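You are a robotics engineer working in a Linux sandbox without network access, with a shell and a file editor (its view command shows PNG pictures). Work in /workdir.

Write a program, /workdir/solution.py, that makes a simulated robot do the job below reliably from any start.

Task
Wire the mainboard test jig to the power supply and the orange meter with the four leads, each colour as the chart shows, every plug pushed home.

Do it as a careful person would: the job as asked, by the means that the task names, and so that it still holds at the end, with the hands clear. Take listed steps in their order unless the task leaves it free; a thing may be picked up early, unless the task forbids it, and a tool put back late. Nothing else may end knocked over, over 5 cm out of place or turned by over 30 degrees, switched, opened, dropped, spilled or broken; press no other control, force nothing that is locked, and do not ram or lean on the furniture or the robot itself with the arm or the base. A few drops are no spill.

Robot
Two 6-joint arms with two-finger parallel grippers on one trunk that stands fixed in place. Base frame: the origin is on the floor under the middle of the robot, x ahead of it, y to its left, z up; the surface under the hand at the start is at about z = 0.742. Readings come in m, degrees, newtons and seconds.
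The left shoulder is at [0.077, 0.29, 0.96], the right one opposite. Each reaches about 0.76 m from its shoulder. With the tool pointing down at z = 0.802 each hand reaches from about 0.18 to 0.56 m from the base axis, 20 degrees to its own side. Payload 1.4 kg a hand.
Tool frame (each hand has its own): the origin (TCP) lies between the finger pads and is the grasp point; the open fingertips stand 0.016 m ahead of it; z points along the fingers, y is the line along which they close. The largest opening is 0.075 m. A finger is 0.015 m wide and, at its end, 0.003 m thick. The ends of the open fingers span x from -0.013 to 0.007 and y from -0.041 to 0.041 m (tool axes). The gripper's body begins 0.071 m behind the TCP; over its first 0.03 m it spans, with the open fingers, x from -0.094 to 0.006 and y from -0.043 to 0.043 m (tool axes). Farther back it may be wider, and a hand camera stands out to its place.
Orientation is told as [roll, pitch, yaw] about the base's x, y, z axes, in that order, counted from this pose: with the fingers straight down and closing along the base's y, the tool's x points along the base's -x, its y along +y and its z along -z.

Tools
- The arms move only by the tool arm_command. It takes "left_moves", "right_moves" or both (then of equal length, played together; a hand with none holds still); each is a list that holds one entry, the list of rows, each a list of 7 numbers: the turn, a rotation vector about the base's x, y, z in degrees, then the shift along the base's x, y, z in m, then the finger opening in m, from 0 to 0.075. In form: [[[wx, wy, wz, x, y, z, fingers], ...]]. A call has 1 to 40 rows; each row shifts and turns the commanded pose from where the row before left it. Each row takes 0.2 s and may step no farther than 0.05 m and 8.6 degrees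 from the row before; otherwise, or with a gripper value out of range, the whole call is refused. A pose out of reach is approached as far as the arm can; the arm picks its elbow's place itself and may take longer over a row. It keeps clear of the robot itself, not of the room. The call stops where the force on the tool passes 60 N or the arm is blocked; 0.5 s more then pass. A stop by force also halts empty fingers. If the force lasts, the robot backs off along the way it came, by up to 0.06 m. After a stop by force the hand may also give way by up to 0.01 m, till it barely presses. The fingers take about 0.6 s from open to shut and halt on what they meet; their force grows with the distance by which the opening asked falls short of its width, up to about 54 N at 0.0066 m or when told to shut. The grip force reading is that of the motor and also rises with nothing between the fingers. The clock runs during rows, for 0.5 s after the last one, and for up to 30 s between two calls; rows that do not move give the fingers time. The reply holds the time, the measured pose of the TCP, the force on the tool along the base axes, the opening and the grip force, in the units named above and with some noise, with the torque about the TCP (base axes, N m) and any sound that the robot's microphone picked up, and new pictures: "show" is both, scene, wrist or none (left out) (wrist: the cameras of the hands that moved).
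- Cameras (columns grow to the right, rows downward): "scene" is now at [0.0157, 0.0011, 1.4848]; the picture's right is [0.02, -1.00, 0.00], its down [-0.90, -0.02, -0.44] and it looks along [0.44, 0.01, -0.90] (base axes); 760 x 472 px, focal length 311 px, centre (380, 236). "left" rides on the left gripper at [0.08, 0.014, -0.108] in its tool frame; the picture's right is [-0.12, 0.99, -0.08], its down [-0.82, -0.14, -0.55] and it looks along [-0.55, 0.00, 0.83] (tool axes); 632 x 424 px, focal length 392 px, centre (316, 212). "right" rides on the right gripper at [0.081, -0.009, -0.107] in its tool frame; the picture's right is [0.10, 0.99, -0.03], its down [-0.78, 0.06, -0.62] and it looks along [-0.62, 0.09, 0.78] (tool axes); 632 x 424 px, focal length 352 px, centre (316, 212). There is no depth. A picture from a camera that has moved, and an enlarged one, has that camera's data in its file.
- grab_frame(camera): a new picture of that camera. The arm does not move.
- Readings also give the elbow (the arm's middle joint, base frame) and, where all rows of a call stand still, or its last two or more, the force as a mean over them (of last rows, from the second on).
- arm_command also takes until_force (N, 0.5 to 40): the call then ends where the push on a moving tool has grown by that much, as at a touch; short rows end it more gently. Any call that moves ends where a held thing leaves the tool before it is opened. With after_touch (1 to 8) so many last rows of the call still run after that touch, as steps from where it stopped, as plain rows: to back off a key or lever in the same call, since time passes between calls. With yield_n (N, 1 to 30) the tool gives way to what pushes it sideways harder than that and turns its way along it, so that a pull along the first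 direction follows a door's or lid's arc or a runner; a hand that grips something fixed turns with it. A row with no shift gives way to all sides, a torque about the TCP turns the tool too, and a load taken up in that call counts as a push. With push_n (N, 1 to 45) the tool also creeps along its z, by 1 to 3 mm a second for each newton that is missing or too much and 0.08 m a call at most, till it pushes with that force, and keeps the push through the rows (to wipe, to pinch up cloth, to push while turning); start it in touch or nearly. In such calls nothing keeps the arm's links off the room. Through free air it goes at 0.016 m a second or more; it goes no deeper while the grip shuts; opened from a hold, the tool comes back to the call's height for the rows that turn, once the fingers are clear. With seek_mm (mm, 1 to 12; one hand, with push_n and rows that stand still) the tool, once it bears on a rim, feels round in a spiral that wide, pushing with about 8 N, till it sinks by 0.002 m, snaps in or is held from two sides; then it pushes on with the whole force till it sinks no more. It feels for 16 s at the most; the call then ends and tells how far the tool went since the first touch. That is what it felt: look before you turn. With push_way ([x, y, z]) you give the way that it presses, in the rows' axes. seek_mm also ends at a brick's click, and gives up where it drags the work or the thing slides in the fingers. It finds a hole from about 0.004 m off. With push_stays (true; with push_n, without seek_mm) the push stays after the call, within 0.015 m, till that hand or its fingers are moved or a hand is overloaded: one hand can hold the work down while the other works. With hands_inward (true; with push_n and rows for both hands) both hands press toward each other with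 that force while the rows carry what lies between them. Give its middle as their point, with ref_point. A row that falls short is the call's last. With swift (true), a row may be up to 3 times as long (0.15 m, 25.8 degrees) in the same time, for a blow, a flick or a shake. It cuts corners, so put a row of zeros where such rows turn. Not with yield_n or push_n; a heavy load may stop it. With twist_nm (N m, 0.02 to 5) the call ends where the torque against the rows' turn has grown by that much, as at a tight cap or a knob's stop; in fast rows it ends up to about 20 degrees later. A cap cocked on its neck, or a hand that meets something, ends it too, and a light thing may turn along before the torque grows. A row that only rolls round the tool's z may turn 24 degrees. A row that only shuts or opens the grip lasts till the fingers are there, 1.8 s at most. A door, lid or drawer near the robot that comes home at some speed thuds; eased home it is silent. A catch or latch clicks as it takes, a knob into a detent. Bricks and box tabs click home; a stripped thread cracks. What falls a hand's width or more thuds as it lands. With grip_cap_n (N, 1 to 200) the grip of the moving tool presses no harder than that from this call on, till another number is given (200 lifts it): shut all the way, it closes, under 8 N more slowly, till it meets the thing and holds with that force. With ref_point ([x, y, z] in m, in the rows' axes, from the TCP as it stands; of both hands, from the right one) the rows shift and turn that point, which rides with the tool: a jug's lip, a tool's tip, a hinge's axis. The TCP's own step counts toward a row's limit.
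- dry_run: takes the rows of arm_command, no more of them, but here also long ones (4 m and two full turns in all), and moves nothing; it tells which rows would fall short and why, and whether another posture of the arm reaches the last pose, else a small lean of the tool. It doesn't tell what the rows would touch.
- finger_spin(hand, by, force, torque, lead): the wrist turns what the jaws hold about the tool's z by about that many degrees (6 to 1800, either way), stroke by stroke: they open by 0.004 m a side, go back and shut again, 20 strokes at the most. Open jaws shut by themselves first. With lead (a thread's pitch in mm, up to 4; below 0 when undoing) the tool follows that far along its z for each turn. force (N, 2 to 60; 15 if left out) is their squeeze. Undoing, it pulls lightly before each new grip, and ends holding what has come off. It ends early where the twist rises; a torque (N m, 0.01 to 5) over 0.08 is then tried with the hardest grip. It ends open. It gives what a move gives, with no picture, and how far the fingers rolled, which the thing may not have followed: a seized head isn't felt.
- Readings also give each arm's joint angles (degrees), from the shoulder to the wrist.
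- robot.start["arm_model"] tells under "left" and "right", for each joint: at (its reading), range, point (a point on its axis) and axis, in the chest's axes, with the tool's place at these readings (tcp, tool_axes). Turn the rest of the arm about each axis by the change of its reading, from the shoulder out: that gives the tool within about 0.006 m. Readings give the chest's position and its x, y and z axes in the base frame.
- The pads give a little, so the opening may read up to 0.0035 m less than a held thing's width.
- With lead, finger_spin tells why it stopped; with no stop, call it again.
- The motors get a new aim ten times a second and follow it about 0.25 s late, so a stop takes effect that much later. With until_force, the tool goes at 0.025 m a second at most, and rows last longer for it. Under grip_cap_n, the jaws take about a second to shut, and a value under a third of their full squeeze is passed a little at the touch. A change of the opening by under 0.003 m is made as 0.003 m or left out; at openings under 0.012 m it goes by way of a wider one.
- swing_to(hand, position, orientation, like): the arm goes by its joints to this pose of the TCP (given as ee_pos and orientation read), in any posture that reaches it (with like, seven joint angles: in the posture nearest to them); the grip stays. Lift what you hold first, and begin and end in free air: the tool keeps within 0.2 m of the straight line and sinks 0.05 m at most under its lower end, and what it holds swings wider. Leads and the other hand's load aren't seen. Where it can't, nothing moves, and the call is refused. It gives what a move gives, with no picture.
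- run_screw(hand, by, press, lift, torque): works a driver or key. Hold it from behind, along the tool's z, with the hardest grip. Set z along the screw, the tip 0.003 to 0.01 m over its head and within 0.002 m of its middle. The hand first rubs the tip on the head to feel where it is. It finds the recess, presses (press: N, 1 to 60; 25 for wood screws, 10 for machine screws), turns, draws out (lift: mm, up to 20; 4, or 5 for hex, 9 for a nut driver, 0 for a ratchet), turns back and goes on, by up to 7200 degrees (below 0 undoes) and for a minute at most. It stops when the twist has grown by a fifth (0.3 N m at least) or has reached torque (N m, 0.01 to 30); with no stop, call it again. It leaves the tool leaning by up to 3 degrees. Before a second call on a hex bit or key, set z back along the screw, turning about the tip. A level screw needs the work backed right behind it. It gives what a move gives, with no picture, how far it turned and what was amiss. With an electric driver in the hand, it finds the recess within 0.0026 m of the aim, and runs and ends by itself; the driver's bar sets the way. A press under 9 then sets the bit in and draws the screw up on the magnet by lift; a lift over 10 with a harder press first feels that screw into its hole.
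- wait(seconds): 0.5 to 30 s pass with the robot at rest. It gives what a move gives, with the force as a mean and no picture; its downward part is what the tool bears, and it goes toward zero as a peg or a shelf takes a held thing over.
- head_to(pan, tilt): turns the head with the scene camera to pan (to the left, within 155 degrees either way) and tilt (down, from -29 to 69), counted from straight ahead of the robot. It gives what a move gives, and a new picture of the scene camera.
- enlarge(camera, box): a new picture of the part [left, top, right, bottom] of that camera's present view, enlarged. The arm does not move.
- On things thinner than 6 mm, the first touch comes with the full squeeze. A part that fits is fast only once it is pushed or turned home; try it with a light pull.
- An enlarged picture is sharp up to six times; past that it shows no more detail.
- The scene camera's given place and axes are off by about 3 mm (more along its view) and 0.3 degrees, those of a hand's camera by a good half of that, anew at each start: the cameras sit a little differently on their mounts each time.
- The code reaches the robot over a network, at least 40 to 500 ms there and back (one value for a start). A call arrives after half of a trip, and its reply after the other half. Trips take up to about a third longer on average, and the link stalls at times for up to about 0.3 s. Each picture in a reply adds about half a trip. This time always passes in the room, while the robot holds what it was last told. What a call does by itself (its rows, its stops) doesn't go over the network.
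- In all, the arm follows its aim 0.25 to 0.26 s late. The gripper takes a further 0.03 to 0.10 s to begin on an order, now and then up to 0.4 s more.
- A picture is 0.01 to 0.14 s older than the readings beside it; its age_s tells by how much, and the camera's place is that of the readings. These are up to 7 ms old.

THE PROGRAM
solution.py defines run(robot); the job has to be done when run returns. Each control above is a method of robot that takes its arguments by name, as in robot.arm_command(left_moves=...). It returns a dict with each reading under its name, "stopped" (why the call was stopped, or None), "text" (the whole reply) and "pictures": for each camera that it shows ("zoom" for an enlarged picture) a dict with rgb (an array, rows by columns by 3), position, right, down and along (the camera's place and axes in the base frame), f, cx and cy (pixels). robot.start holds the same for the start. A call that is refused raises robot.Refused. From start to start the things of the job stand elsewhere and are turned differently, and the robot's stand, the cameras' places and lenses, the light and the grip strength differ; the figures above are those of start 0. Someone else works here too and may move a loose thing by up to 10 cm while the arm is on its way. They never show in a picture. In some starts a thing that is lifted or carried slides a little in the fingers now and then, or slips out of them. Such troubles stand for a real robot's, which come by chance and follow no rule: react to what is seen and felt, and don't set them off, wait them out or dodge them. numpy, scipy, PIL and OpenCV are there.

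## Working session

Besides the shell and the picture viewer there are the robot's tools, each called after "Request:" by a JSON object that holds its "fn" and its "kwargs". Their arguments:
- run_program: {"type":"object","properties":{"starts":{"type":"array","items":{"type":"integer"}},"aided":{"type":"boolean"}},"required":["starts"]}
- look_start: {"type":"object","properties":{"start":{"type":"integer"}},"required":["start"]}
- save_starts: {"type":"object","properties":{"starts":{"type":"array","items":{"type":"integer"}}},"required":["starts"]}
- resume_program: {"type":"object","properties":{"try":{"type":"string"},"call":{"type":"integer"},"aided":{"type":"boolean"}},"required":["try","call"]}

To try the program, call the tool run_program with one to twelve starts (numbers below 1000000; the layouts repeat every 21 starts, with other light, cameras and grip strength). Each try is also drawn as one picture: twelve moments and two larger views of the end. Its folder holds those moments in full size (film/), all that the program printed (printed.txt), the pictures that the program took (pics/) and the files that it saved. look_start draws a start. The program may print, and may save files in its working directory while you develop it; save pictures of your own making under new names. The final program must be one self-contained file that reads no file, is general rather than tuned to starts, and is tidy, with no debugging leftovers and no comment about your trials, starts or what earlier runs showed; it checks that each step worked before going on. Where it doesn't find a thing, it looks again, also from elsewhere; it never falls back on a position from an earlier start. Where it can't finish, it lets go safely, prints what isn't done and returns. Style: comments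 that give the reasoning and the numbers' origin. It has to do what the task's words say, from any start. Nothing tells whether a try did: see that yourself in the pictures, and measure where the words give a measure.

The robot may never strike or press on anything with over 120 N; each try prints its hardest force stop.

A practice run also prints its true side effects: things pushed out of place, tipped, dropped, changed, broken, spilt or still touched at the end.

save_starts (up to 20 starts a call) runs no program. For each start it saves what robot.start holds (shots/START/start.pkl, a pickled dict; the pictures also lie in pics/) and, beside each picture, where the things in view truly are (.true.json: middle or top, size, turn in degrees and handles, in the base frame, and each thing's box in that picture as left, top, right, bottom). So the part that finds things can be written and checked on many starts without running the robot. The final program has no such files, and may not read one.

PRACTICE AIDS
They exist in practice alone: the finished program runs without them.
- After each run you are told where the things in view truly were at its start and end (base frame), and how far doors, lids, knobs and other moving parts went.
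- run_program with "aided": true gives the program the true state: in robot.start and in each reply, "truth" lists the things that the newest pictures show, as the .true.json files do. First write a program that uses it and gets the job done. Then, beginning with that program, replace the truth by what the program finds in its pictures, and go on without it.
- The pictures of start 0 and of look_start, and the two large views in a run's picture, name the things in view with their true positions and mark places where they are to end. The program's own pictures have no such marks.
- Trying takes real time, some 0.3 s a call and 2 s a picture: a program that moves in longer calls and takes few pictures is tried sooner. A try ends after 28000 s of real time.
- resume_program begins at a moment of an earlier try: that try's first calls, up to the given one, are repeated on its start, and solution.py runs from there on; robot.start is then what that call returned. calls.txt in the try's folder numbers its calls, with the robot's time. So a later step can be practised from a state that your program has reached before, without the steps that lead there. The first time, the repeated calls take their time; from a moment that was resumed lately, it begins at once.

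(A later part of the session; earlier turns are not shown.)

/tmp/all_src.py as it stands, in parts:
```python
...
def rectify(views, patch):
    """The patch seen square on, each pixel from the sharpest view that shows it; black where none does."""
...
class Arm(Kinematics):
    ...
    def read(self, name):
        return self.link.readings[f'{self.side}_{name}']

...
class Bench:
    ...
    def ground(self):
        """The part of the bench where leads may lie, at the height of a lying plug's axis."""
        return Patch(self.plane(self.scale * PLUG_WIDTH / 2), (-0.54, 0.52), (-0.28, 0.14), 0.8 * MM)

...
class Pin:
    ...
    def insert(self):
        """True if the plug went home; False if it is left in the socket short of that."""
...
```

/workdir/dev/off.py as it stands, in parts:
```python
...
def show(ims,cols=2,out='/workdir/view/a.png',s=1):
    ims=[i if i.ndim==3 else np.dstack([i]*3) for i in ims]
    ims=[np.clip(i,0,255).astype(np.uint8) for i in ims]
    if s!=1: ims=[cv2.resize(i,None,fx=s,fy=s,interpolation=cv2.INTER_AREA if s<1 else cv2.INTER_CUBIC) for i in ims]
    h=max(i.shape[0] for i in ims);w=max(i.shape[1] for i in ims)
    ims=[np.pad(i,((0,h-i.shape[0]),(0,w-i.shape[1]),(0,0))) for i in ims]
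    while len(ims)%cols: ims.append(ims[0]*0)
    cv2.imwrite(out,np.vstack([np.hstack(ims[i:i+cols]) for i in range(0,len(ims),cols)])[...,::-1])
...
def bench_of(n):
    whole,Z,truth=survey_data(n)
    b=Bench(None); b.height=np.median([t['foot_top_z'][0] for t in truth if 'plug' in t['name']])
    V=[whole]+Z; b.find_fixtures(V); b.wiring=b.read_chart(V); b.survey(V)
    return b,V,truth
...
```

```bash
cd /workdir && cat src/f_plan.py src/g_calib.py src/h_hold.py
```

```text
# ---------------------------------------------------------------- keeping clear

def hand_shape(opening):
    """Spheres (tool frame) that cover the gripper, measured from its outline in pictures.

    Their radii include a margin that grows away from the fingertips, as the effect of a wrong lean does."""
    depths = np.array([16, 10, 3, -4, -12, -20, -28, -36, -43, -50]) * MM
    heels = np.interp(-depths, np.array([-16, 33.5, 43.5, 49]) * MM, np.array([-5.5, -54.5, -74.5, -94]) * MM)
    thicknesses = np.interp(-depths, np.array([-16, 3, 20, 35, 50]) * MM, np.array([3, 7, 13, 20, 28]) * MM)
    spheres = [(x, side * (opening / 2 + thickness), z, 0)
               for z, heel, thickness in zip(depths, heels, thicknesses)
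               for x in np.linspace(heel, 6 * MM, 2 + int(-heel / 0.016)) for side in (-1, 1)]
    spheres += zip(*grid(np.linspace(-0.094, 0.006, 4), np.linspace(-0.045, 0.045, 4), [-0.055, -0.085], [0]))
    spheres += [(-0.044, 0, z, 0.028) for z in (-0.11, -0.14)]                          # motors
    spheres += [(0.02, 0, -0.122, 0.002), (0.055, 0, -0.122, 0.002), (0.087, 0, -0.12, 0.008)]    # camera and stalk
    spheres = np.array(spheres)
    return spheres[:, :3], spheres[:, 3] + 0.06 * norm(spheres[:, :3] - [0, 0, 0.016])


class Pilot:
    """Finds and takes ways for one arm that touch nothing, while the other arm is parked."""

    def __init__(self, arm, bench):
        self.arm, self.bench = arm, bench
        self.random = np.random.default_rng(0)
        self.hold, self.colour = None, None         # of the lead in the fingers

    def obstacles(self):
        frame, foot = self.bench.frame, self.arm.foot
        return self.bench.devices() + [
            Box(frame, [-2, -2, -1], [2, 2, 0]),                    # bench top
            Box(frame, [-2, 0.165, 0], [2, 2, 2]),                  # back wall
            Box(frame, [-2, -2, 0], [-0.6, 2, 2]),                  # side wall with the door and its lever
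            Box(frame, [-2, -0.02, 0.56], [2, 2, 2]),               # shelves
            Box(self.bench.chart.frame, [-0.215, 0, -0.1], [0.215, 0.35, 0.005]),
            BASE_PLATE,
            Box(BASE, [-0.2, -0.07, 0], [0.02, 0.07, 2]),           # mast and head
            Box(Frame.level(foot, 0), [-0.06, -0.06, -0.2], [0.07, 0.06, 0.05]),                # own shoulder
            Box(Frame.level(foot * [1, -1, 1], 0), [-0.2, -0.08, -0.2], [0.22, 0.08, 0.5])]     # the parked arm

    def clearance(self, q, opening):
        """For each row of joint angles, the gap between the obstacles and the arm with what it holds.

        If the held lead's other end is in, the lead's slack counts as a gap too."""
        centres, radii = hand_shape(opening)
        if self.hold:
            centres = np.vstack([centres, self.hold.local([PLUG_LENGTH / 2 + PIN_LENGTH, 0, 0])])
            radii = np.r_[radii, 2 * MM]
        tool, tcp = self.arm.pose(q)
        joints = self.arm.chain(q).joints
        limb = [*np.linspace(joints[:, 2], joints[:, 3], 6), joints[:, 4]]
        points = np.concatenate([tcp[:, None] + centres @ np.swapaxes(tool, 1, 2), np.stack(limb, 1)], 1)
        radii = np.r_[radii, [0.045] * len(limb)]
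        gaps = [(box.distance(points) - radii).min(1) for box in self.obstacles()]
        return np.min(gaps + [self.bench.slack(self.colour, tcp)], axis=0)

    def room(self, q, opening):
        """Like `clearance`, but -1 for poses within 3 degrees of a joint's limit."""
        room, reached = np.full(len(q), -1.0), self.arm.slack(q) > 3 * DEG
        if reached.any():
            room[reached] = self.clearance(q[reached], opening)
        return room

    def leg(self, start, end):
        """Joint angles on which the TCP goes straight while the tool turns as the joints would turn it."""
        _, _, tool, tcp = self.arm.chain(np.linspace(start, end, 3 + int(np.abs(end - start).max() / (4 * DEG))))
        return self.arm.angles(tool, np.linspace(tcp[0], tcp[-1], len(tcp)))[1:]

    def go(self, goal, margin=0.02):
        """Go straight if that is free, else by way of a point that is sought ever farther from the middle."""
        arm, start = self.arm, self.arm.q
        ends = np.array([start, goal])
        margin = min(margin, self.clearance(ends, arm.opening).min() - MM)
        for spread in np.linspace(0, 1, 150):
            middle = arm.chain(ends).tcp.mean(0) + spread * self.random.normal([0, 0, 0.1], [0.12, 0.12, 0.06])
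            via = arm.angles(arm.chain(ends.mean(0) + spread * self.random.normal(0, 0.4, 6)).tool, middle)
            path = np.vstack([self.leg(start, via), self.leg(via, goal)])
            if (np.abs(np.diff(path, axis=0)).max() < 12 * DEG and
                    arm.slack(path).min() > min(0, arm.slack(start) - DEG) and
                    self.clearance(path, arm.opening).min() > margin):
                return arm.move(path)
        raise Failed(f'no free way was found for the {arm.side} arm')


# ---------------------------------------------------------------- calibration

def calibrate_mount(arm):
    """Shift the hand camera's place so that it sees the open fingertips, dark against the wall, where they are."""
    tool = arm.frame()
    # A tip's rounded end lies 1.6 mm outside the pad's face.
    tips = tool.world([[5 * MM, side * (arm.read('grip_width') / 2 + 1.6 * MM), 16 * MM] for side in (-1, 1)])
    rays = []
    for tip in tips:
        view = arm.look(tip, 1200)[-1]
        grey = cv2.GaussianBlur(cv2.cvtColor(view.rgb, cv2.COLOR_RGB2GRAY), (0, 0), 1)
        per_mm = view.focal * MM / norm(tip - view.frame.origin)
        near = pixels_of(np.ones_like(grey))
        near = near[norm(near - view.pixel(tip)) < 8 * per_mm]
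        shades = grey[near[:, 1], near[:, 0]]
        finger = near[shades <= (np.percentile(shades, 1) + np.median(shades)) / 2]
        from_end = finger @ unit(view.pixel(tip - MM * tool.axes[:, 0]) - view.pixel(tip))
        rays.append(view.ray(finger[from_end < from_end.min() + 1.2 * per_mm].mean(0)))
    shift = least_squares(lambda x: np.cross((tips - view.frame.origin) / MM - x, rays).ravel(), np.zeros(3)).x * MM
    print('mount', shift @ tool.axes * 1e3)
    if norm(shift) < 12 * MM:       # more than that is no mounting error but something dark behind the fingers
        arm.mount = Frame(arm.mount.origin + shift @ tool.axes, arm.mount.axes)


def features(views, patch):
    """SIFT features of a flat surface seen square on: their places, angles and descriptors."""
    grey = cv2.cvtColor(rectify(views, patch), cv2.COLOR_RGB2GRAY)
    keys, descriptors = cv2.SIFT_create(contrastThreshold=0.02).detectAndCompute(grey, None)
    return patch.world(np.reshape([key.pt for key in keys], (-1, 2))), [key.angle * DEG for key in keys], descriptors


def match(view, patch, reference):
    """Pixels of `view` that show the reference features of a patch, and those features' places."""
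    margin = np.array([-0.04, 0.04])        # an uncalibrated hand camera is off by up to this much
    low, high = patch.frame.local(patch.world([[0, patch.shape[0]], [patch.shape[1], 0]]))
    points, angles, descriptors = features([view], Patch(patch.frame, [low[0], high[0]] + margin,
                                                         [low[1], high[1]] + margin, patch.pitch))
    places, known_angles, known = reference
    if min(len(points), len(places)) > 10:
        pairs = [(a.queryIdx, a.trainIdx) for a, b in cv2.BFMatcher().knnMatch(descriptors, known, 2)
                 if a.distance < 0.85 * b.distance and
                 abs(wrapped(angles[a.queryIdx] - known_angles[a.trainIdx])) < 25 * DEG]
        if len(pairs) > 10:
            seen, meant = np.transpose(pairs)
            _, agree = cv2.findHomography(patch.pixel(points[seen]), patch.pixel(places[meant]), cv2.RANSAC, 3)
            agree = agree[:, 0] > 0
            if agree.sum() > 10:
                return view.pixel(points[seen[agree]]), places[meant[agree]]
    return np.zeros((0, 2)), np.zeros((0, 3))


def viewpoints(pilot, count=14):
    """Poses, as unlike each other as can be found, from which the hand camera has the jig or the meter in view."""
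    arm, bench, random = pilot.arm, pilot.bench, pilot.random
    sockets = [bench.sockets[name].panel for name in SOCKET_NAMES[3:]]
    targets = random.choice([panel.world([0, 0.06, 0]) for panel in sockets], 4000)
    pitch, yaw, roll = random.uniform([110, -30, -100], [210, 30, 100], (len(targets), 3)).T * DEG
    tool = arm.chain(np.c_[azimuth_of(targets - arm.foot), pitch, np.zeros((len(targets), 2)), yaw, roll]).tool
    # The fingers fill the picture's lower half, so the target is put 25 degrees off the tool's axis.
    sight = arm.mount.origin + np.outer(random.uniform(0.2, 0.28, len(targets)), turn([0, 1, 0], -25 * DEG) @ UP)
    q = arm.solve(tool, targets - apply(tool, sight))
    q = q[pilot.room(q, arm.WIDEST) > 0.035]
    chosen = [arm.PARK]
    for _ in range(count):
        chosen.append(q[norm(q[:, None] - chosen).min(1).argmax()])
    return sorted(chosen[1:], key=lambda pose: pose[5])


def calibrate(pilots, bench):
    """Fit both arms' errors and the bench's height so that all cameras agree on the flat, printed surfaces."""
    scale, meter = bench.scale, bench.sockets['meter COM'].panel
    surfaces = [Patch(bench.plane(scale * JIG_HEIGHT), (-0.135, 0.135), (-0.028, 0.014), 0.5 * MM),
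                Patch(meter, (-0.035, 0.035), (-0.012, 0.118), 0.5 * MM),
                Patch(bench.plane(scale * 35 * MM), (-0.105, 0.105), (0.03, 0.1), 0.5 * MM),     # the mainboard
                bench.chart]
    views = bench.photograph(np.vstack([patch.points()[::20, ::20].reshape(-1, 3) for patch in surfaces]))
    references = [features(views, patch) for patch in surfaces]
    shots = []
    for index, pilot in enumerate(pilots):
        for goal in viewpoints(pilot):
            pilot.go(goal, margin=0.035)
            view = pilot.arm.look()[0]
            pixels, places = zip(*[match(view, *surface) for surface in zip(surfaces, references)])
            surface = np.repeat(range(len(surfaces)), [len(found) for found in pixels])
            shots.append((index, pilot.arm.q, view, np.vstack(pixels), np.vstack(places), surface))
        pilot.go(pilot.arm.PARK, margin=0.035)
    fit_errors([pilot.arm for pilot in pilots], bench, shots)


def fit_errors(arms, bench, shots):
    """Each feature lies on its ray from the scene camera. The unknowns are the arms' errors and how far along the rays the
    surfaces lie: all of them together, each of the meter, the mainboard and the chart, and the chart's two slopes."""
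    spread = np.r_[ERROR_SPREAD, ERROR_SPREAD, 0.012, 0.003, 0.003, 0.02, 0.02, 0.05]

    def unpack(x):
        x = x * spread
        return ERROR_MEAN + x[:-6].reshape(2, -1), x[-6:]

    def misses(x):
        errors, (stretch, *own, sideways, upward) = unpack(x)
        poses = [arm.pose(np.array([shot[1] for shot in shots]), error) for arm, error in zip(arms, errors)]
        result = []
        for i, (index, _, view, pixels, places, surface) in enumerate(shots):
            slopes = (surface == 3) * (bench.chart.frame.local(places)[:, :2] @ [sideways, upward] - 0.2 * upward)
            places = places + (places - bench.eye) * (stretch + np.r_[0, own][surface] + slopes)[:, None]
            view.frame = Frame(poses[index][1][i], poses[index][0][i]) @ arms[index].mount
            result.append(view.pixel(places) - pixels)
        return np.vstack(result)

    # The model holds to about a pixel, so a picture counts as 10 such measurements at most.
    share = np.concatenate([np.full(len(shot[3]), 10 / (len(shot[3]) + 20)) for shot in shots])
    x = np.zeros(len(spread))
    for tolerance in (50, 8, 3):
        weights = np.sqrt(share / (1 + (norm(misses(x)) / tolerance) ** 2))[:, None]
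        x = least_squares(lambda x: np.r_[(weights * misses(x)).ravel(), x], x, method='lm', ftol=1e-4).x
    errors, (stretch, *rest) = unpack(x)
    print('cal', np.median(norm(misses(x))), stretch, np.array(rest), np.round(x, 1))
    for arm, error in zip(arms, errors):
        arm.error = error
    bench.height += stretch * (bench.height - bench.eye[2])


# ---------------------------------------------------------------- ways of holding and inserting a plug

JAW_GAP = 26 * MM           # the opening round a 12 mm plug: more than the arm errs by, and little room is taken
HOVER = 0.06                # the height from which the hand comes straight down, and to which it lifts

# `pin` is the frame of a plug that is home: its origin is the body's middle, and x points into the socket.
Insertion = namedtuple('Insertion', 'cost pilot hold pin')


def hold_at(lean, camera_ahead, back, thickness):
    """The tool's frame within that of a thing that lies on the bench (x toward its pin, z up).

    The fingers lean toward the pin, and their tips rest on the bench, `back` behind the thing's middle."""
    axes = turn([0, 1, 0], -lean) @ np.diag([1.0, -1, -1] if camera_ahead else [-1.0, 1, -1])
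    tips = np.array([[-5.5, 0, 16], [6, 0, 16]]) * MM @ axes.T
    return Frame([-back - tips[:, 0].mean(), 0, -tips[:, 2].min() - thickness / 2], axes)


def insertions(pilot, name):
    """For each hold with which this arm can bring a plug home in the socket, the best roll about the pin."""
    bench, panel = pilot.bench, pilot.bench.sockets[name].panel
    # Leaning farther, the gripper's heel (29 degrees) or its camera (50) would meet the bench at the pick.
    leans = [(lean, True) for lean in range(29, -2, -6)] + [(lean, False) for lean in range(50, -1, -10)]
    rolls = np.arange(-180, 180, 4) * DEG
    pins = panel.axes @ turn(UP, rolls) @ np.transpose([[0, 0, -1], [-1, 0, 0], [0, 1, 0]])
    home = panel.world(bench.scale * PLUG_LENGTH / 2 * UP)
    options = []
    for lean, camera_ahead in leans:
        hold = hold_at(lean * DEG, camera_ahead, (4 if 'supply' in name else 1) * MM, bench.scale * PLUG_WIDTH)
        poses = [pilot.arm.solve(pins @ hold.axes, home + pins @ (hold.origin - [out, 0, 0]))
                 for out in (0, PIN_LENGTH + 8 * MM)]
        room = np.min([pilot.room(q, PLUG_WIDTH + 3 * MM) for q in poses], axis=0)
        # Wanted are room, joints that can be aimed 20 degrees farther for the push, and a straight wrist.
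        cost = (np.maximum(8 * MM - room, 0) / (6 * MM)) ** 2 + poses[0][:, 4] ** 2
        cost += (np.maximum(20 * DEG - pilot.arm.slack(poses[0]), 0) / (8 * DEG)) ** 2
        if 'supply' in name:        # the camera should face the panel
            cost += 0.5 * rolls ** 2 + 1.5 * camera_ahead
        best = cost.argmin()
        if room[best] > -4 * MM:
            options.append(Insertion(cost[best], pilot, hold, Frame(home, pins[best])))
    return options


def can_take(pilot, hold, middles, azimuths):
    """Which of these lying plugs the hand can come down on with that hold."""
    axes = turn(UP, azimuths)
    poses = [pilot.arm.solve(axes @ hold.axes, middles + axes @ hold.origin + height * UP) for height in (6 * MM, HOVER)]
    return np.min([pilot.room(q, JAW_GAP) for q in poses], axis=0) > 0
```

```bash
cd /workdir && cat src/i_skill.py src/j_job.py dev/devlib.py dev/d6.py; cat mk.sh ins.py surv.py calls.py p.sh
```

```text
# ---------------------------------------------------------------- handling

def descend(pilot, grasp):
    """Set the fingertips on the bench, which fixes the height of a grip."""
    arm = pilot.arm
    pilot.go(arm.reach(grasp.moved(HOVER * UP)))
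    arm.approach([grasp.moved(height * MM * UP) for height in (35, 20, 10)])
    arm.press([grasp.moved(4 * MM * UP), grasp], -2 * UP)
    print('  touch', ((arm.frame().origin - grasp.origin) * 1e3).round(1), arm.read('wrist_force'))


def pick(pilot, plug, hold, widths):
    """Take a lead with that hold, if the fingers shut on something of a width between `widths`."""
    arm, grasp = pilot.arm, Frame.level(plug.middle, plug.azimuth) @ hold
    arm.opening = JAW_GAP
    descend(pilot, grasp)
    width = arm.grip(0)
    print('  grip', width, ((arm.frame().origin - grasp.origin) * 1e3).round(1), arm.read('wrist_force'))
    if widths[0] < width < widths[1]:
        pilot.hold, pilot.colour = hold, plug.colour
    else:
        arm.grip(JAW_GAP)
    arm.press([grasp.moved(share * HOVER * UP) for share in (0.1, 0.3, 0.6, 1)])
    if not pilot.hold:
        raise Failed(f'the fingers shut on {width / MM:.1f} mm and not on the {plug.colour} lead')


def lay_down(pilot, place):
    """Lay the held plug on the bench in the pose `place`."""
    grasp = place @ pilot.hold
    descend(pilot, grasp.moved(3 * MM * UP))
    pilot.hold = pilot.colour = None
    pilot.arm.grip(JAW_GAP)
    pilot.arm.press([grasp.moved(share * HOVER * UP) for share in (0.2, 0.5, 1)])


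def sight_socket(insertion, name):
    """The socket's hole as the hand camera sees it, from a pose as near to the insertion's as shows it well."""
    pilot = insertion.pilot
    arm, bench, socket = pilot.arm, pilot.bench, pilot.bench.sockets[name]
    turns = pilot.random.normal(0, 1, (3000, 3)) * pilot.random.uniform(0, 0.9, (3000, 1))
    tool = Rotation.from_rotvec(turns).as_matrix() @ (insertion.pin @ insertion.hold).axes
    # 21 degrees off the tool's axis and 8 to one side, the view passes both the picture's edge and the held plug.
    aside = pilot.random.choice([-8, 8], len(tool)) * DEG
    sight = turn([0, 1, 0], -21 * DEG) @ turn([1, 0, 0], aside) @ UP
    distance = pilot.random.uniform(0.16, 0.26, len(tool))
    q = arm.solve(tool, socket.panel.origin - apply(tool, arm.mount.origin * [1, 0, 1] + distance[:, None] * sight))
    squareness = -apply(tool, sight) @ socket.panel.axes[:, 2]
    cost = norm(turns) + 2 * distance + 10 * np.maximum(0.45 - squareness, 0) - 0.5 * squareness
    cost += 100 * np.maximum(0.012 - pilot.room(q, PLUG_WIDTH), 0)
    patch = Patch(socket.panel, (-0.02, 0.02), (-0.02, 0.02), 0.4 * MM)
    for _ in range(2):
        best = cost.argmin()
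        pilot.go(q[best])
        views = arm.look(socket.panel.origin, 1200)
        for ring in find_rings(views, patch, bench.scale * RING_RADIUS):
            miss, ray = ring.point - socket.panel.origin, unit(ring.point - views[0].frame.origin)
            print('  ring', ring.colour, round(ring.score, 2), (miss * 1e3).round(1), ((miss - ray * (miss @ ray)) * 1e3).round(1))
            if ring.colour == socket.colour and ring.score > 0.45 and norm(miss) < 12 * MM:
                return ring.point - ray * (miss @ ray)      # along the ray the picture tells nothing
        cost[aside == aside[best]] += 1
    return None


class Pin:
    """The pin of a held plug at its socket.

    Its tip's place is counted in mm from the hole as seen: inward, across the fingers, and the way the fingers point."""

    def __init__(self, insertion, hole, loose):
        self.pilot, self.arm, self.loose = insertion.pilot, insertion.pilot.arm, loose
        self.tip = insertion.hold.local([self.pilot.bench.scale * (PLUG_LENGTH / 2 + PIN_LENGTH), 0, 0])
        self.tool = (insertion.pin @ insertion.hold).axes
        inward = insertion.pin.axes[:, 0]
        across = unit(np.cross(self.tool[:, 2], inward))
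        self.hole = Frame(hole, np.transpose([inward, across, np.cross(inward, across)]))
        self.snaps, self.surface = self.arm.link.snaps, 0

    def pose(self, place, roll=0):
        axes = turn(self.hole.axes[:, 0], roll * DEG) @ self.tool
        return Frame(self.hole.world(np.multiply(place, MM)) - axes @ self.tip, axes)

    def place(self):
        return self.hole.local(self.arm.frame().world(self.tip)) / MM

    def press(self, place, inward=0, downward=0, rolls=(0,)):
        force = inward * self.hole.axes[:, 0] - downward * UP
        self.arm.press([self.pose(place, roll) for roll in rolls], force, self.tip)
        print('    press', np.round(place, 1), inward, round(downward, 1), self.place().round(1), (np.array(self.arm.read('wrist_force')) @ self.hole.axes).round(0))
        return self.place()

    def snapped(self):
        return self.arm.link.snaps > self.snaps

    def sweep(self, lane):
        """Slide the tip over the panel, lightly enough to leave the supply in place; True if the hole catches it.

        The tip slides the way the fingers point, which drives a caught pin in rather than out."""
        self.arm.approach([self.pose([depth, lane, -10]) for depth in (-11, -7)])
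        for depth in range(-4, 13, 2):
            self.surface = self.press([depth, lane, -10])[0]
            if depth - self.surface > 2.5:
                break
        aim, trail = np.array([self.surface, lane, -10]), []
        while aim[2] < 13:
            place = self.press(aim, 2.5)
            trail.append([place[0], aim[2] - place[2]])
            sunk, held_back = trail[-1] - np.median(trail[:-2] or trail, axis=0)
            if sunk > 1.2 and held_back > 2.5:
                return True
            aim += [0, 0.5 * (lane - place[1]), 2]
        return False

    def push(self):
        """Push ever harder, twisting to and fro, until the plug snaps in or it is plain that it will not."""
        place, weight = self.place(), 0.8 * self.loose
        mouth = place[1:]
        for force in range(5, 36, 2):
            place = self.press([place[0], *mouth], force, weight * (force - 3), (3, 6, 6, 0, -6, -6, 0))
            depth = place[0] - self.surface - 0.25 * force
            if self.snapped() or (force > 14 and depth < 3) or depth > 30:
                break
            if depth > 17:
                weight *= 1.2
        return self.press([place[0] - 0.15 * force, *mouth], 1.5)[0] - self.surface

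    def regrip(self):
        """Take the plug farther back, in case the fingers are what has met the panel."""
        place = self.place()
        self.arm.grip(PLUG_WIDTH + 6 * MM)
        self.tip = self.tip + 4 * MM * self.hole.axes[:, 0] @ self.tool
        self.press(place)
        self.arm.grip(0)

    def let_go(self):
        self.arm.grip(PLUG_WIDTH + 6 * MM)
        self.pilot.hold = self.pilot.colour = None
        hand = self.arm.frame()
        path = self.arm.solve(hand.axes, hand.world(np.outer([5, 12, 20, 30, 45, 60, 80, 100], -MM * UP)))
        self.arm.move(path[:max(1, np.argmin(np.r_[self.arm.slack(path), 0] > 0))])

    def insert(self):
        """True if the plug went home; False if it is left in the socket short of that."""
        self.pilot.go(self.arm.reach(self.pose([-17, 0, -10])))
        for lane in (0, 2.2, -2.2, 4.4, -4.4):      # a hole catches from about 1.7 mm off
            if self.sweep(lane) and (self.push() > 6 or self.snapped()):
                break
            self.press([-15, *self.place()[1:]])
        else:
            raise Failed('the pin did not find the hole')
        for _ in range(2):
            if not self.snapped():
                self.regrip()
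                self.push()
        self.let_go()
        return self.snapped()


# ---------------------------------------------------------------- the job

PLUG_READS, CABLE_READS = (9 * MM, 13 * MM), (0.4 * MM, 5 * MM)       # the finger openings that go with a good grip


class Job:
    def __init__(self, robot):
        self.link = Link(robot)
        self.bench = Bench(self.link)
        self.pilots = [Pilot(Arm(self.link, side), self.bench) for side in ('left', 'right')]
        self.random = np.random.default_rng(0)
        self.wiring, self.tries = {}, dict.fromkeys(SOCKET_NAMES, 0)

    def look(self, points, focal, understand):
        """Take pictures of the points until they are understood, with the head turned another way each time."""
        for pan in (0, 20, -20):
            try:
                return understand(self.bench.photograph(points, focal, pan))
            except Failed as trouble:
                print(f'Looking again: {trouble}.')
        raise Failed('the pictures could not be made sense of')

    def prepare(self):
        bench = self.bench
        for pilot in self.pilots:
            pilot.arm.move([Arm.PARK])
            calibrate_mount(pilot.arm)
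        ahead = np.transpose(grid(np.arange(0.2, 0.76, 0.05), np.arange(-0.55, 0.56, 0.05), [bench.height]))
        self.look(ahead, 1150, bench.find_fixtures)
        self.wiring = self.look(bench.chart.points()[::50, ::50], 700, bench.read_chart)
        self.survey()
        calibrate(self.pilots, bench)
        self.look([bench.sockets[name].panel.origin for name in SOCKET_NAMES[3:]], 1150, bench.find_fixtures)

    def survey(self):
        self.look(self.bench.ground().points()[::50, ::50], 1150, self.bench.survey)

    def across(self, point):
        return self.bench.frame.local(point)[..., 0]

    def open_sockets(self):
        """Supply and meter first, then the jig from the outside in, so that no finished lead arches over the next."""
        return sorted((name for name in self.wiring if name not in self.bench.wired),
                      key=lambda name: (self.tries[name] // 4, 'jig' in name,
                                        -abs(self.across(self.bench.sockets[name].panel.origin))))

    def ends(self, name):
        """The lead's loose plugs, that for this socket first, and the lead's other socket."""
        colour, sockets = self.wiring[name], self.bench.sockets
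        other = next(other for other in self.wiring if self.wiring[other] == colour and other != name)
        way = sockets[other].panel.origin - sockets[name].panel.origin
        return sorted((plug for plug in self.bench.plugs if plug.colour == colour), key=lambda plug: plug.middle @ way), other

    def draw_aside(self, pilot, trailing, socket):
        """Pull the held lead toward its own side of the bench until its trailing plug lies in front of its socket.

        Leads for the two sides that still crossed would hook into each other when their jig ends go in."""
        arm, bench = pilot.arm, self.bench
        x = self.across(bench.sockets[socket].panel.origin)
        wanted = bench.frame.world([1.2 * x, -0.13, 0])
        places = self.random.uniform([0.1, -0.24, 0.06], [0.6, -0.02, 0.22], (1500, 3)) * [np.sign(x), 1, 1]
        hands, turns = bench.frame.world(places), self.random.normal(0, 0.7, len(places))
        q = arm.solve(turn(UP, turns) @ arm.frame().axes, hands)
        back = (trailing.middle - hands) * [1, 1, 0]
        span = np.sqrt((bench.scale * 0.48) ** 2 - places[:, 2] ** 2)
        rests = trailing.middle - unit(back) * np.maximum(norm(back) - span, 0)[:, None]
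        cost = norm(rests - wanted) + 0.2 * places[:, 2] + 0.01 * np.abs(turns) + 0.05 * norm(hands - arm.frame().origin)
        cost += 3 * np.maximum(0.035 - bench.free_ground(pilot.colour, rests), 0)
        cost += 100 * np.maximum(0.03 - pilot.room(q, PLUG_WIDTH), 0)
        print('  aside', places[cost.argmin()], bench.frame.local(rests[cost.argmin()]), cost.min())
        pilot.go(q[cost.argmin()])

    def resting_place(self, pilot, hold, plug, options=()):
        """A free pose near the plug's own in which this hold can lay it, and one of the insertions' take it again."""
        bench = self.bench
        places = self.random.uniform(MAT.low, MAT.high, (4000, 3))
        places[:, 2] = bench.frame.local(plug.middle)[2]
        middles, turns = bench.frame.world(places), self.random.normal(0, 0.9, len(places))
        azimuths, shifts = plug.azimuth + turns, middles - plug.middle
        # A plug that is led pin first draws its cable straight behind it, and then stays as it is laid.
        cost = 6 * norm(shifts - 0.05 * heading(azimuths)) + 0.4 * np.abs(turns)
        cost += 60 * np.maximum(0.04 - bench.free_ground(plug.colour, middles), 0)
        cost += 100 * np.maximum(0.03 - bench.slack(plug.colour, middles), 0)
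        for some in np.argsort(cost)[:1500].reshape(-1, 50):
            some = some[can_take(pilot, hold, middles[some], azimuths[some])]
            for spring in (0, -20 * DEG, 20 * DEG) if options else ():
                some = some[np.any([can_take(option.pilot, option.hold, middles[some], azimuths[some] + spring)
                                    for option in options], axis=0)]
            if len(some):
                return cost[some[0]], Frame.level(middles[some[0]], azimuths[some[0]])
        return np.inf, None

    def grips(self, plug):
        """Ways to take hold of a lead's end, as (cost, the plug as if its cable were straight, how far behind it)."""
        bench, patch = self.bench, self.bench.ground()
        likeness = bench.maps[plug.colour]
        grips = [(bench.crowding(plug.colour, plug.middle, plug.azimuth, PLUG_WIDTH) / 30, plug, 0)] if plug.score else []
        points = patch.world(peaks(cv2.GaussianBlur(likeness, (0, 0), 2), 0.4, 3))
        for point in points[np.abs(norm(points - plug.middle) - 0.11) < 0.075]:
            azimuths = azimuth_of(plug.middle - point) + np.arange(-60, 61, 5) * DEG
            line = sample(likeness, patch.pixel(point + np.linspace(-12, 12, 13)[:, None, None] * MM * heading(azimuths)))
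            azimuth, back = azimuths[line.mean(0).argmax()], norm(plug.middle - point)
            if line.mean(0).max() > 0.8:
                grips.append((1 + 15 * back + bench.crowding(plug.colour, point, azimuth, 4 * MM) / 30,
                              plug._replace(middle=point + back * heading(azimuth), azimuth=azimuth), back))
        return grips

    def lay_ready(self, plug, options):
        """Move a plug that cannot be taken for its socket as it lies, by its body or else by its cable."""
        ways = [(cost + 0.01 * lean + 0.3 * self.random.random(), pilot, end, back,
                 hold_at(sign * lean * DEG, camera_ahead, back, self.bench.scale * PLUG_WIDTH))
                for cost, end, back in self.grips(plug) for pilot in self.pilots for camera_ahead in (True, False)
                for sign, lean in ((1, 0), (1, 25), (-1, 25))]
        plans = []
        for cost, pilot, end, back, hold in sorted(ways, key=lambda way: way[0]):
            if len(plans) < 6 and can_take(pilot, hold, end.middle, [end.azimuth])[0]:
                more, place = self.resting_place(pilot, hold, end, options)
                plans.append((cost + more, pilot, end, back, hold, place))
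        cost, pilot, end, back, hold, place = min(plans, key=lambda plan: plan[0], default=[None] * 6)
        if not place:
            raise Failed(f'no way was found to lay the {plug.colour} plug ready')
        print('  stage', pilot.arm.side, round(cost, 2), back, self.bench.frame.local([end.middle, place.origin])[:, :2].ravel(), round(end.azimuth / DEG), round(azimuth_of(place.axes[:, 0]) / DEG))
        pick(pilot, end, hold, CABLE_READS if back else PLUG_READS)
        lay_down(pilot, place)

    def work_on(self, name):
        """Plug this socket, or else bring its plug nearer to that."""
        bench, colour = self.bench, self.wiring[name]
        (plug, *trailing), other = self.ends(name)
        options = sorted((option for pilot in self.pilots for option in insertions(pilot, name)), key=lambda o: o.cost)
        if not options:
            raise Failed(f'neither arm reaches {name}')
        fitting = [option for option in options if option.cost < options[0].cost + 1 + 0.5 * self.tries[name] and
                   can_take(option.pilot, option.hold, plug.middle, [plug.azimuth])[0]]
        crowding = bench.crowding(colour, plug.middle, plug.azimuth, PLUG_WIDTH)
        print(name, colour, bench.frame.local(plug.middle)[:2], round(plug.azimuth / DEG), 'crowd', crowding, [(o.pilot.arm.side, round(o.cost, 1), o.hold.axes[0].round(2)) for o in fitting[:1]])
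        if not (fitting and plug.score) or crowding > 20 * self.tries[name]:
            return self.lay_ready(plug, [option for option in options if option.cost < options[0].cost + 1])
        insertion, pilot = fitting[0], fitting[0].pilot
        pick(pilot, plug, insertion.hold, PLUG_READS)
        if trailing and 'jig' in other:
            self.draw_aside(pilot, trailing[0], other)
        hole = sight_socket(insertion, name)
        if hole is None and 'supply' in name and self.tries[name] % 2:
            raise Failed(f'{name} was not seen where it had been')
        if Pin(insertion, bench.sockets[name].panel.origin if hole is None else hole, 'supply' in name).insert():
            bench.wired[name] = colour

    def clear_away(self):
        """Lay down whatever is held, and park."""
        for pilot in self.pilots:
            if pilot.hold and pilot.arm.grip(0) > CABLE_READS[0]:
                held = pilot.arm.frame() @ pilot.hold.inverse()
                below = pierce(held.origin, UP, self.bench.ground().frame)
                plug = Plug(pilot.colour, below, azimuth_of(held.axes[:, 1]) - 90 * DEG, 1)
                lay_down(pilot, self.resting_place(pilot, pilot.hold, plug)[1])
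            pilot.hold = pilot.colour = None
            if np.abs(pilot.arm.q - Arm.PARK).max() > 10 * DEG:
                pilot.go(Arm.PARK)

    def step(self):
        name = self.open_sockets()[0]
        self.tries[name] += 1
        try:
            self.work_on(name)
        except Failed as trouble:
            print(f'{name}: {trouble}.')
        self.clear_away()
        self.survey()



import pickle,time,sys,types
np.set_printoptions(precision=4,suppress=True,linewidth=250,legacy='1.25')
class Rec:
    def __init__(s,robot): s.r=robot; s.log=[('start',{},s.strip(robot.start))]; s.Refused=robot.Refused; s.start=robot.start; s.last=robot.start; s.base=0
    def strip(s,r):
        r=dict(r); r['pictures']={c:{k:v for k,v in p.items() if k!='rgb'} for c,p in r.get('pictures',{}).items()}; return r
    def __getattr__(s,n):
        if n.startswith('__'): raise AttributeError(n)
        def f(**k):
            r=getattr(s.r,n)(**k); s.log.append((n,k,s.strip(r))); s.last=r
            if r.get('heard') or r.get('stopped'): print('  [%d] heard'%(len(s.log)-1+s.base),r.get('heard'),'stopped',r.get('stopped'))
            if 'out of reach' in r.get('text',''): print([l for l in r['text'].split(chr(10)) if 'reach' in l])
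            return r
        return f
    def save(s): pickle.dump(s.log,open('log.pkl','wb'))
def _mod():
    m=types.ModuleType('solmod'); m.__dict__.update(globals()); m.__name__='solmod'; sys.modules['solmod']=m
    for v in list(globals().values()):
        if isinstance(v,type) and v.__module__==__name__: v.__module__='solmod'
    Link.__getstate__=lambda s:{'x':0}
def keep(rb,name,state):
    _mod(); pickle.dump(state,open(name+'.pkl','wb')); print('KEPT',name,'at call',len(rb.log)-1+rb.base,'t',round(rb.last.get('time',0)),'cpu',round(time.process_time()))
def back(rb,path):
    _mod(); st=pickle.load(open(path,'rb')); st.link.robot=rb; st.link.readings=rb.start; return st
def true_plug(rb,near,cam='scene'):
    T=[t for t in rb.last.get('truth',[]) if 'plug' in t['name']]
    return min(T,key=lambda t:norm(t['centre']-near)) if T else None
def plug_of(b,col,i): return sorted([p for p in b.plugs if p.colour==col],key=lambda p:b.frame.local(p.middle)[0])[i]
def tp(rb,near,cam='scene'):
    r=rb.grab_frame(camera=cam); t=true_plug(rb,near)
    return t
RESUME=None
STEPS=20
def run(robot):
    rb=Rec(robot)
    try:
        if RESUME: job=back(rb,RESUME[0]); rb.base=RESUME[1]
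        else:
            job=Job(rb); job.prepare(); job.survey(); keep(rb,'s0',job)
        for i in range(STEPS):
            if not job.open_sockets(): break
            job.step(); keep(rb,'s%d'%sum(job.tries.values()),job)
        print('OPEN',job.open_sockets())
    finally:
        rb.save(); print(' '*3000)
cd /workdir; cat src/*.py dev/devlib.py dev/$1.py > solution.py; python3 -m pyflakes solution.py 2>/dev/null | head
import sys,re,glob,os
import numpy as np
# compact view of a run's output: insertion traces are folded into one line each
for R in sys.argv[1:]:
    print('==',R); cur=[]
    def flush():
        global cur
        if not cur: return
        out='';prev=None
        for a,f,d,p,F in cur:
            kind='t' if f==0 else 's' if f==2.5 else 'u' if f==1.5 else 'p'
            if kind!=prev: out+=' |'+kind+(('(%.0f)'%p[1]) if kind=='s' else ('(%.1f,%.1f)'%(a[1],a[2])) if kind=='p' else ('F%d/%d'%(-last[4][0],last[1])) if kind=='u' else '')
            out+=' %.1f'%p[0] if kind=='s' else ' %.0f'%p[0]; prev=kind; last=(a,f,d,p,F)
        print('    ',out[:int(os.environ.get('W',260))]); cur=[]
    for l in open(R+'/printed.txt'):
        if l.startswith('    press'):
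            v=[float(x) for x in re.findall(r'-?\d+\.?\d*',l)]
            cur.append((v[:3],v[3],v[4],v[5:8],v[8:11])); continue
        if 'heard snap stopped None' in l: continue
        if re.match(r'\s*$|mount|cal|  touch|  aside',l): continue
        flush()
        if l.startswith('  grip'): print('   g%.1f'%(float(l.split()[1])*1e3),end='')
        elif l.startswith('  ring'): print(' r'+l.split()[2]+l[l.rindex('['):-1].replace('  ',' '),end='')
        elif l.startswith('KEPT'): print(' <'+l.split()[1]+'@'+l.split()[4]+'> ',end='')
        else: print(l.rstrip().replace('array','')[:200])
    flush()
exec(open('/workdir/dev/off.py').read())
# usage: surv.py RUN steps(comma) [scale] [cols]
R=sys.argv[1]; steps=[int(x) for x in sys.argv[2].split(',')]; s=float(sys.argv[3]) if len(sys.argv)>3 else 0.5
G=surveys(R); n=len(glob.glob(R+'/s*.pkl')); first=min(int(os.path.basename(f)[1:-4]) for f in glob.glob(R+'/s*.pkl')); G=G[-n:]
ims=[]
for k in steps:
    b=load_job(R+'/s%d.pkl'%k).bench; P=b.ground(); im=rectify([loadview(f) for f in G[k-first]],P)
    for p in b.plugs:
        cv2.circle(im,tuple(P.pixel(p.middle+0.04*heading(p.azimuth)).astype(int)),5,(0,255,0) if p.score else (255,0,255),-1)
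    cv2.putText(im,'s%d'%k,(10,100),0,1.5,(255,0,255),3); ims.append(im[50:])
show(ims,int(sys.argv[4]) if len(sys.argv)>4 else 2,s=s)
exec(open('/workdir/dev/off.py').read())
R=sys.argv[1]; log=pickle.load(open(R+'/log.pkl','rb')); job=load_job(sorted(glob.glob(R+'/s*.pkl'))[0]); b=job.bench; base=int(os.environ.get('B',0))
for i in range(int(sys.argv[2]),int(sys.argv[3])+1):
    n,k,r=log[i-base]
    if n=='arm_command':
        s=list(k)[0][:-6]; a=job.pilots[s=='right'].arm; a.link.readings=r
        print(i,s[0],len(k[s+'_moves'][0]),(b.frame.local(a.frame().origin)*1e3).round(1),np.degrees(a.q).round().astype(int),r[s+'_wrist_force'],r[s+'_wrist_torque'],r[s+'_grip_width'],r.get('heard') or '')
R=$(ls -dt /workdir/runs/* | head -1); echo $R; cut -c1-${W:-250} $R/printed.txt | grep -v '^ *$'
```

```bash
cd /workdir && cat dev/off.py; ls runs | tail -20; ls shots; ls runs/030_start1 runs/030_start1/film
```

```text
import sys,json,glob,os,pickle,time
import numpy as np, cv2
np.set_printoptions(precision=4,suppress=True,linewidth=220)
_src=''.join(open(f).read() for f in sorted(glob.glob('/workdir/src/*.py')))
open('/tmp/all_src.py','w').write(_src)
exec(compile(_src,'/tmp/all_src.py','exec'))
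def loadpic(f):
    p=json.load(open(f[:-4]+'.json')); p['rgb']=cv2.imread(f)[...,::-1].copy(); return p
def loadview(f): return View(loadpic(f))
def show(ims,cols=2,out='/workdir/view/a.png',s=1):
    ims=[i if i.ndim==3 else np.dstack([i]*3) for i in ims]
    ims=[np.clip(i,0,255).astype(np.uint8) for i in ims]
    if s!=1: ims=[cv2.resize(i,None,fx=s,fy=s,interpolation=cv2.INTER_AREA if s<1 else cv2.INTER_CUBIC) for i in ims]
    h=max(i.shape[0] for i in ims);w=max(i.shape[1] for i in ims)
    ims=[np.pad(i,((0,h-i.shape[0]),(0,w-i.shape[1]),(0,0))) for i in ims]
    while len(ims)%cols: ims.append(ims[0]*0)
    cv2.imwrite(out,np.vstack([np.hstack(ims[i:i+cols]) for i in range(0,len(ims),cols)])[...,::-1])
def survey_data(n,run='020'):
    d=f'/workdir/runs/{run}_start{n}'
    Z=[loadview(f) for f in sorted(glob.glob(d+'/pics/*zoom.png'))]
    whole=loadview(sorted(glob.glob(d+'/pics/*scene.png'))[-1])
    log=pickle.load(open(d+'/log.pkl','rb'))
    return whole,Z,log[4][2]['truth']
def shot_truth(n):
    j=json.load(open(glob.glob(f'/workdir/shots/{n%21}/**/*scene*.true.json',recursive=True)[0])); return j if isinstance(j,list) else j.get('things',j)
def bench_of(n):
    whole,Z,truth=survey_data(n)
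    b=Bench(None); b.height=np.median([t['foot_top_z'][0] for t in truth if 'plug' in t['name']])
    V=[whole]+Z; b.find_fixtures(V); b.wiring=b.read_chart(V); b.survey(V)
    return b,V,truth
def overlay(b):
    P=b.ground(); im=np.full(P.shape+(3,),200.0)
    for c,m in b.maps.items(): im+=m[...,None]*(np.array(LEAD_COLOURS[c])*140-im)
    im=np.uint8(im)
    for p in b.plugs:
        a=P.pixel(p.middle).astype(int);e=P.pixel(p.middle+0.04*heading(p.azimuth)).astype(int)
        cv2.line(im,tuple(a),tuple(e),(0,160,0),2);cv2.putText(im,'%.2f'%p.score,tuple(a+[0,-15]),0,0.8,(150,0,150),2)
    return im
class FakeRobot:
    class Refused(Exception): pass
    def __init__(s,n): s.start=pickle.load(open(f'/workdir/shots/{n%21}/start.pkl','rb'))
def fake_arm(n,side):
    class A(Arm):
        fq=Arm.PARK
        @property
        def q(s): return s.fq
        def move(s,path,rest=0): s.path=path; s.fq=path[-1]
    return A(Link(FakeRobot(n)),side)
def scat(x,y,c=None,w=270,h=170,yr=None,line=False):
    im=np.full((h,w,3),255,np.uint8);x=np.asarray(x);y=np.asarray(y);y0,y1=(y.min(),y.max()) if yr is None else (np.median(y)-yr,np.median(y)+yr)
    P=np.c_[10+(w-20)*(x-x.min())/(np.ptp(x)+1e-9),h-14-(h-28)*(y-y0)/(y1-y0+1e-9)].astype(int)
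    for i,p in enumerate(P): cv2.circle(im,tuple(p),3,(220,0,0) if c is None or c[i] else (0,0,220),-1)
    if line: cv2.polylines(im,[P.astype(np.int32)],False,(0,0,0))
    cv2.putText(im,'x %.2f..%.2f y %.2f..%.2f'%(x.min(),x.max(),y0,y1),(3,11),0,0.38,(0,0,0));im[-1]=0;im[:,-1]=0;return im
def bench_any(n):
    if n!=10: return bench_of(n or 21)[0]
    V=[loadview(f) for f in sorted(glob.glob(f'/workdir/runs/021_start10/pics/*.png'))[3:12]]
    b=Bench(None);b.height=0.741;b.find_fixtures(V);b.wiring=b.read_chart(V);b.survey(V);return b
def benches():
    if not os.path.exists('/tmp/benches.pkl'):
        B=[bench_any(n) for n in range(11)]
        for b in B: b.views=None
        pickle.dump(B,open('/tmp/benches.pkl','wb'))
    return pickle.load(open('/tmp/benches.pkl','rb'))
import types
def load_job(path):
    m=types.ModuleType('solmod'); m.__dict__.update(globals()); sys.modules['solmod']=m
    return pickle.load(open(path,'rb'))
def sights(R):
    fs=sorted(glob.glob(R+"/pics/*.png"),key=lambda f:int(os.path.basename(f).split("_")[0]))
    return [(a,b) for a,b in zip(fs,fs[1:]) if ('left' in a or 'right' in a) and 'zoom' in b][4:]
def surveys(R):
    G=[];cur=None
    for f in sorted(glob.glob(R+'/pics/*.png'),key=lambda f:int(os.path.basename(f).split('_')[0])):
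        if 'scene' in f: cur=[f]; G.append(cur)
        elif 'zoom' in f and cur is not None: cur.append(f)
        else: cur=None
    return [g for g in G if len(g)>2]
020_start9
021_start0
021_start10
021_start8
022_start0
022_start4
022_start8
023_start3
024_start3
025_start3
026_start3
027_start3
028_start3
029_start3
030_start0
030_start1
030_start4
030_start6
030_start8
031_start0
0
1
10
2
3
4
5
6
7
8
9
runs/030_start1:
calls.txt
film
film.png
log.pkl
pics
printed.txt
s0.pkl
s1.pkl
s10.pkl
s11.pkl
s12.pkl
s13.pkl
s2.pkl
s3.pkl
s4.pkl
s5.pkl
s6.pkl
s7.pkl
s8.pkl
s9.pkl
solution.py

runs/030_start1/film:
00_0s.png
01_39s.png
02_86s.png
03_151s.png
04_210s.png
05_320s.png
06_429s.png
07_577s.png
08_645s.png
09_740s.png
10_846s.png
11_928s.png
```

```bash
cd /workdir && cat > t1.py <<'E'
exec(open('/workdir/dev/off.py').read())
ims=[]
for n in range(1,10):
    b,V,truth=bench_of(n); P=b.ground(); im=rectify(V,P)
    cv2.putText(im,'%d'%n,(10,100),0,1.5,(255,0,255),3); ims.append(im[30:])
b,V,truth=bench_of(21); ims.insert(0,rectify(V,b.ground())[30:])
show(ims,2,s=0.68)
E
python3 t1.py
```

```text
(no output)
```

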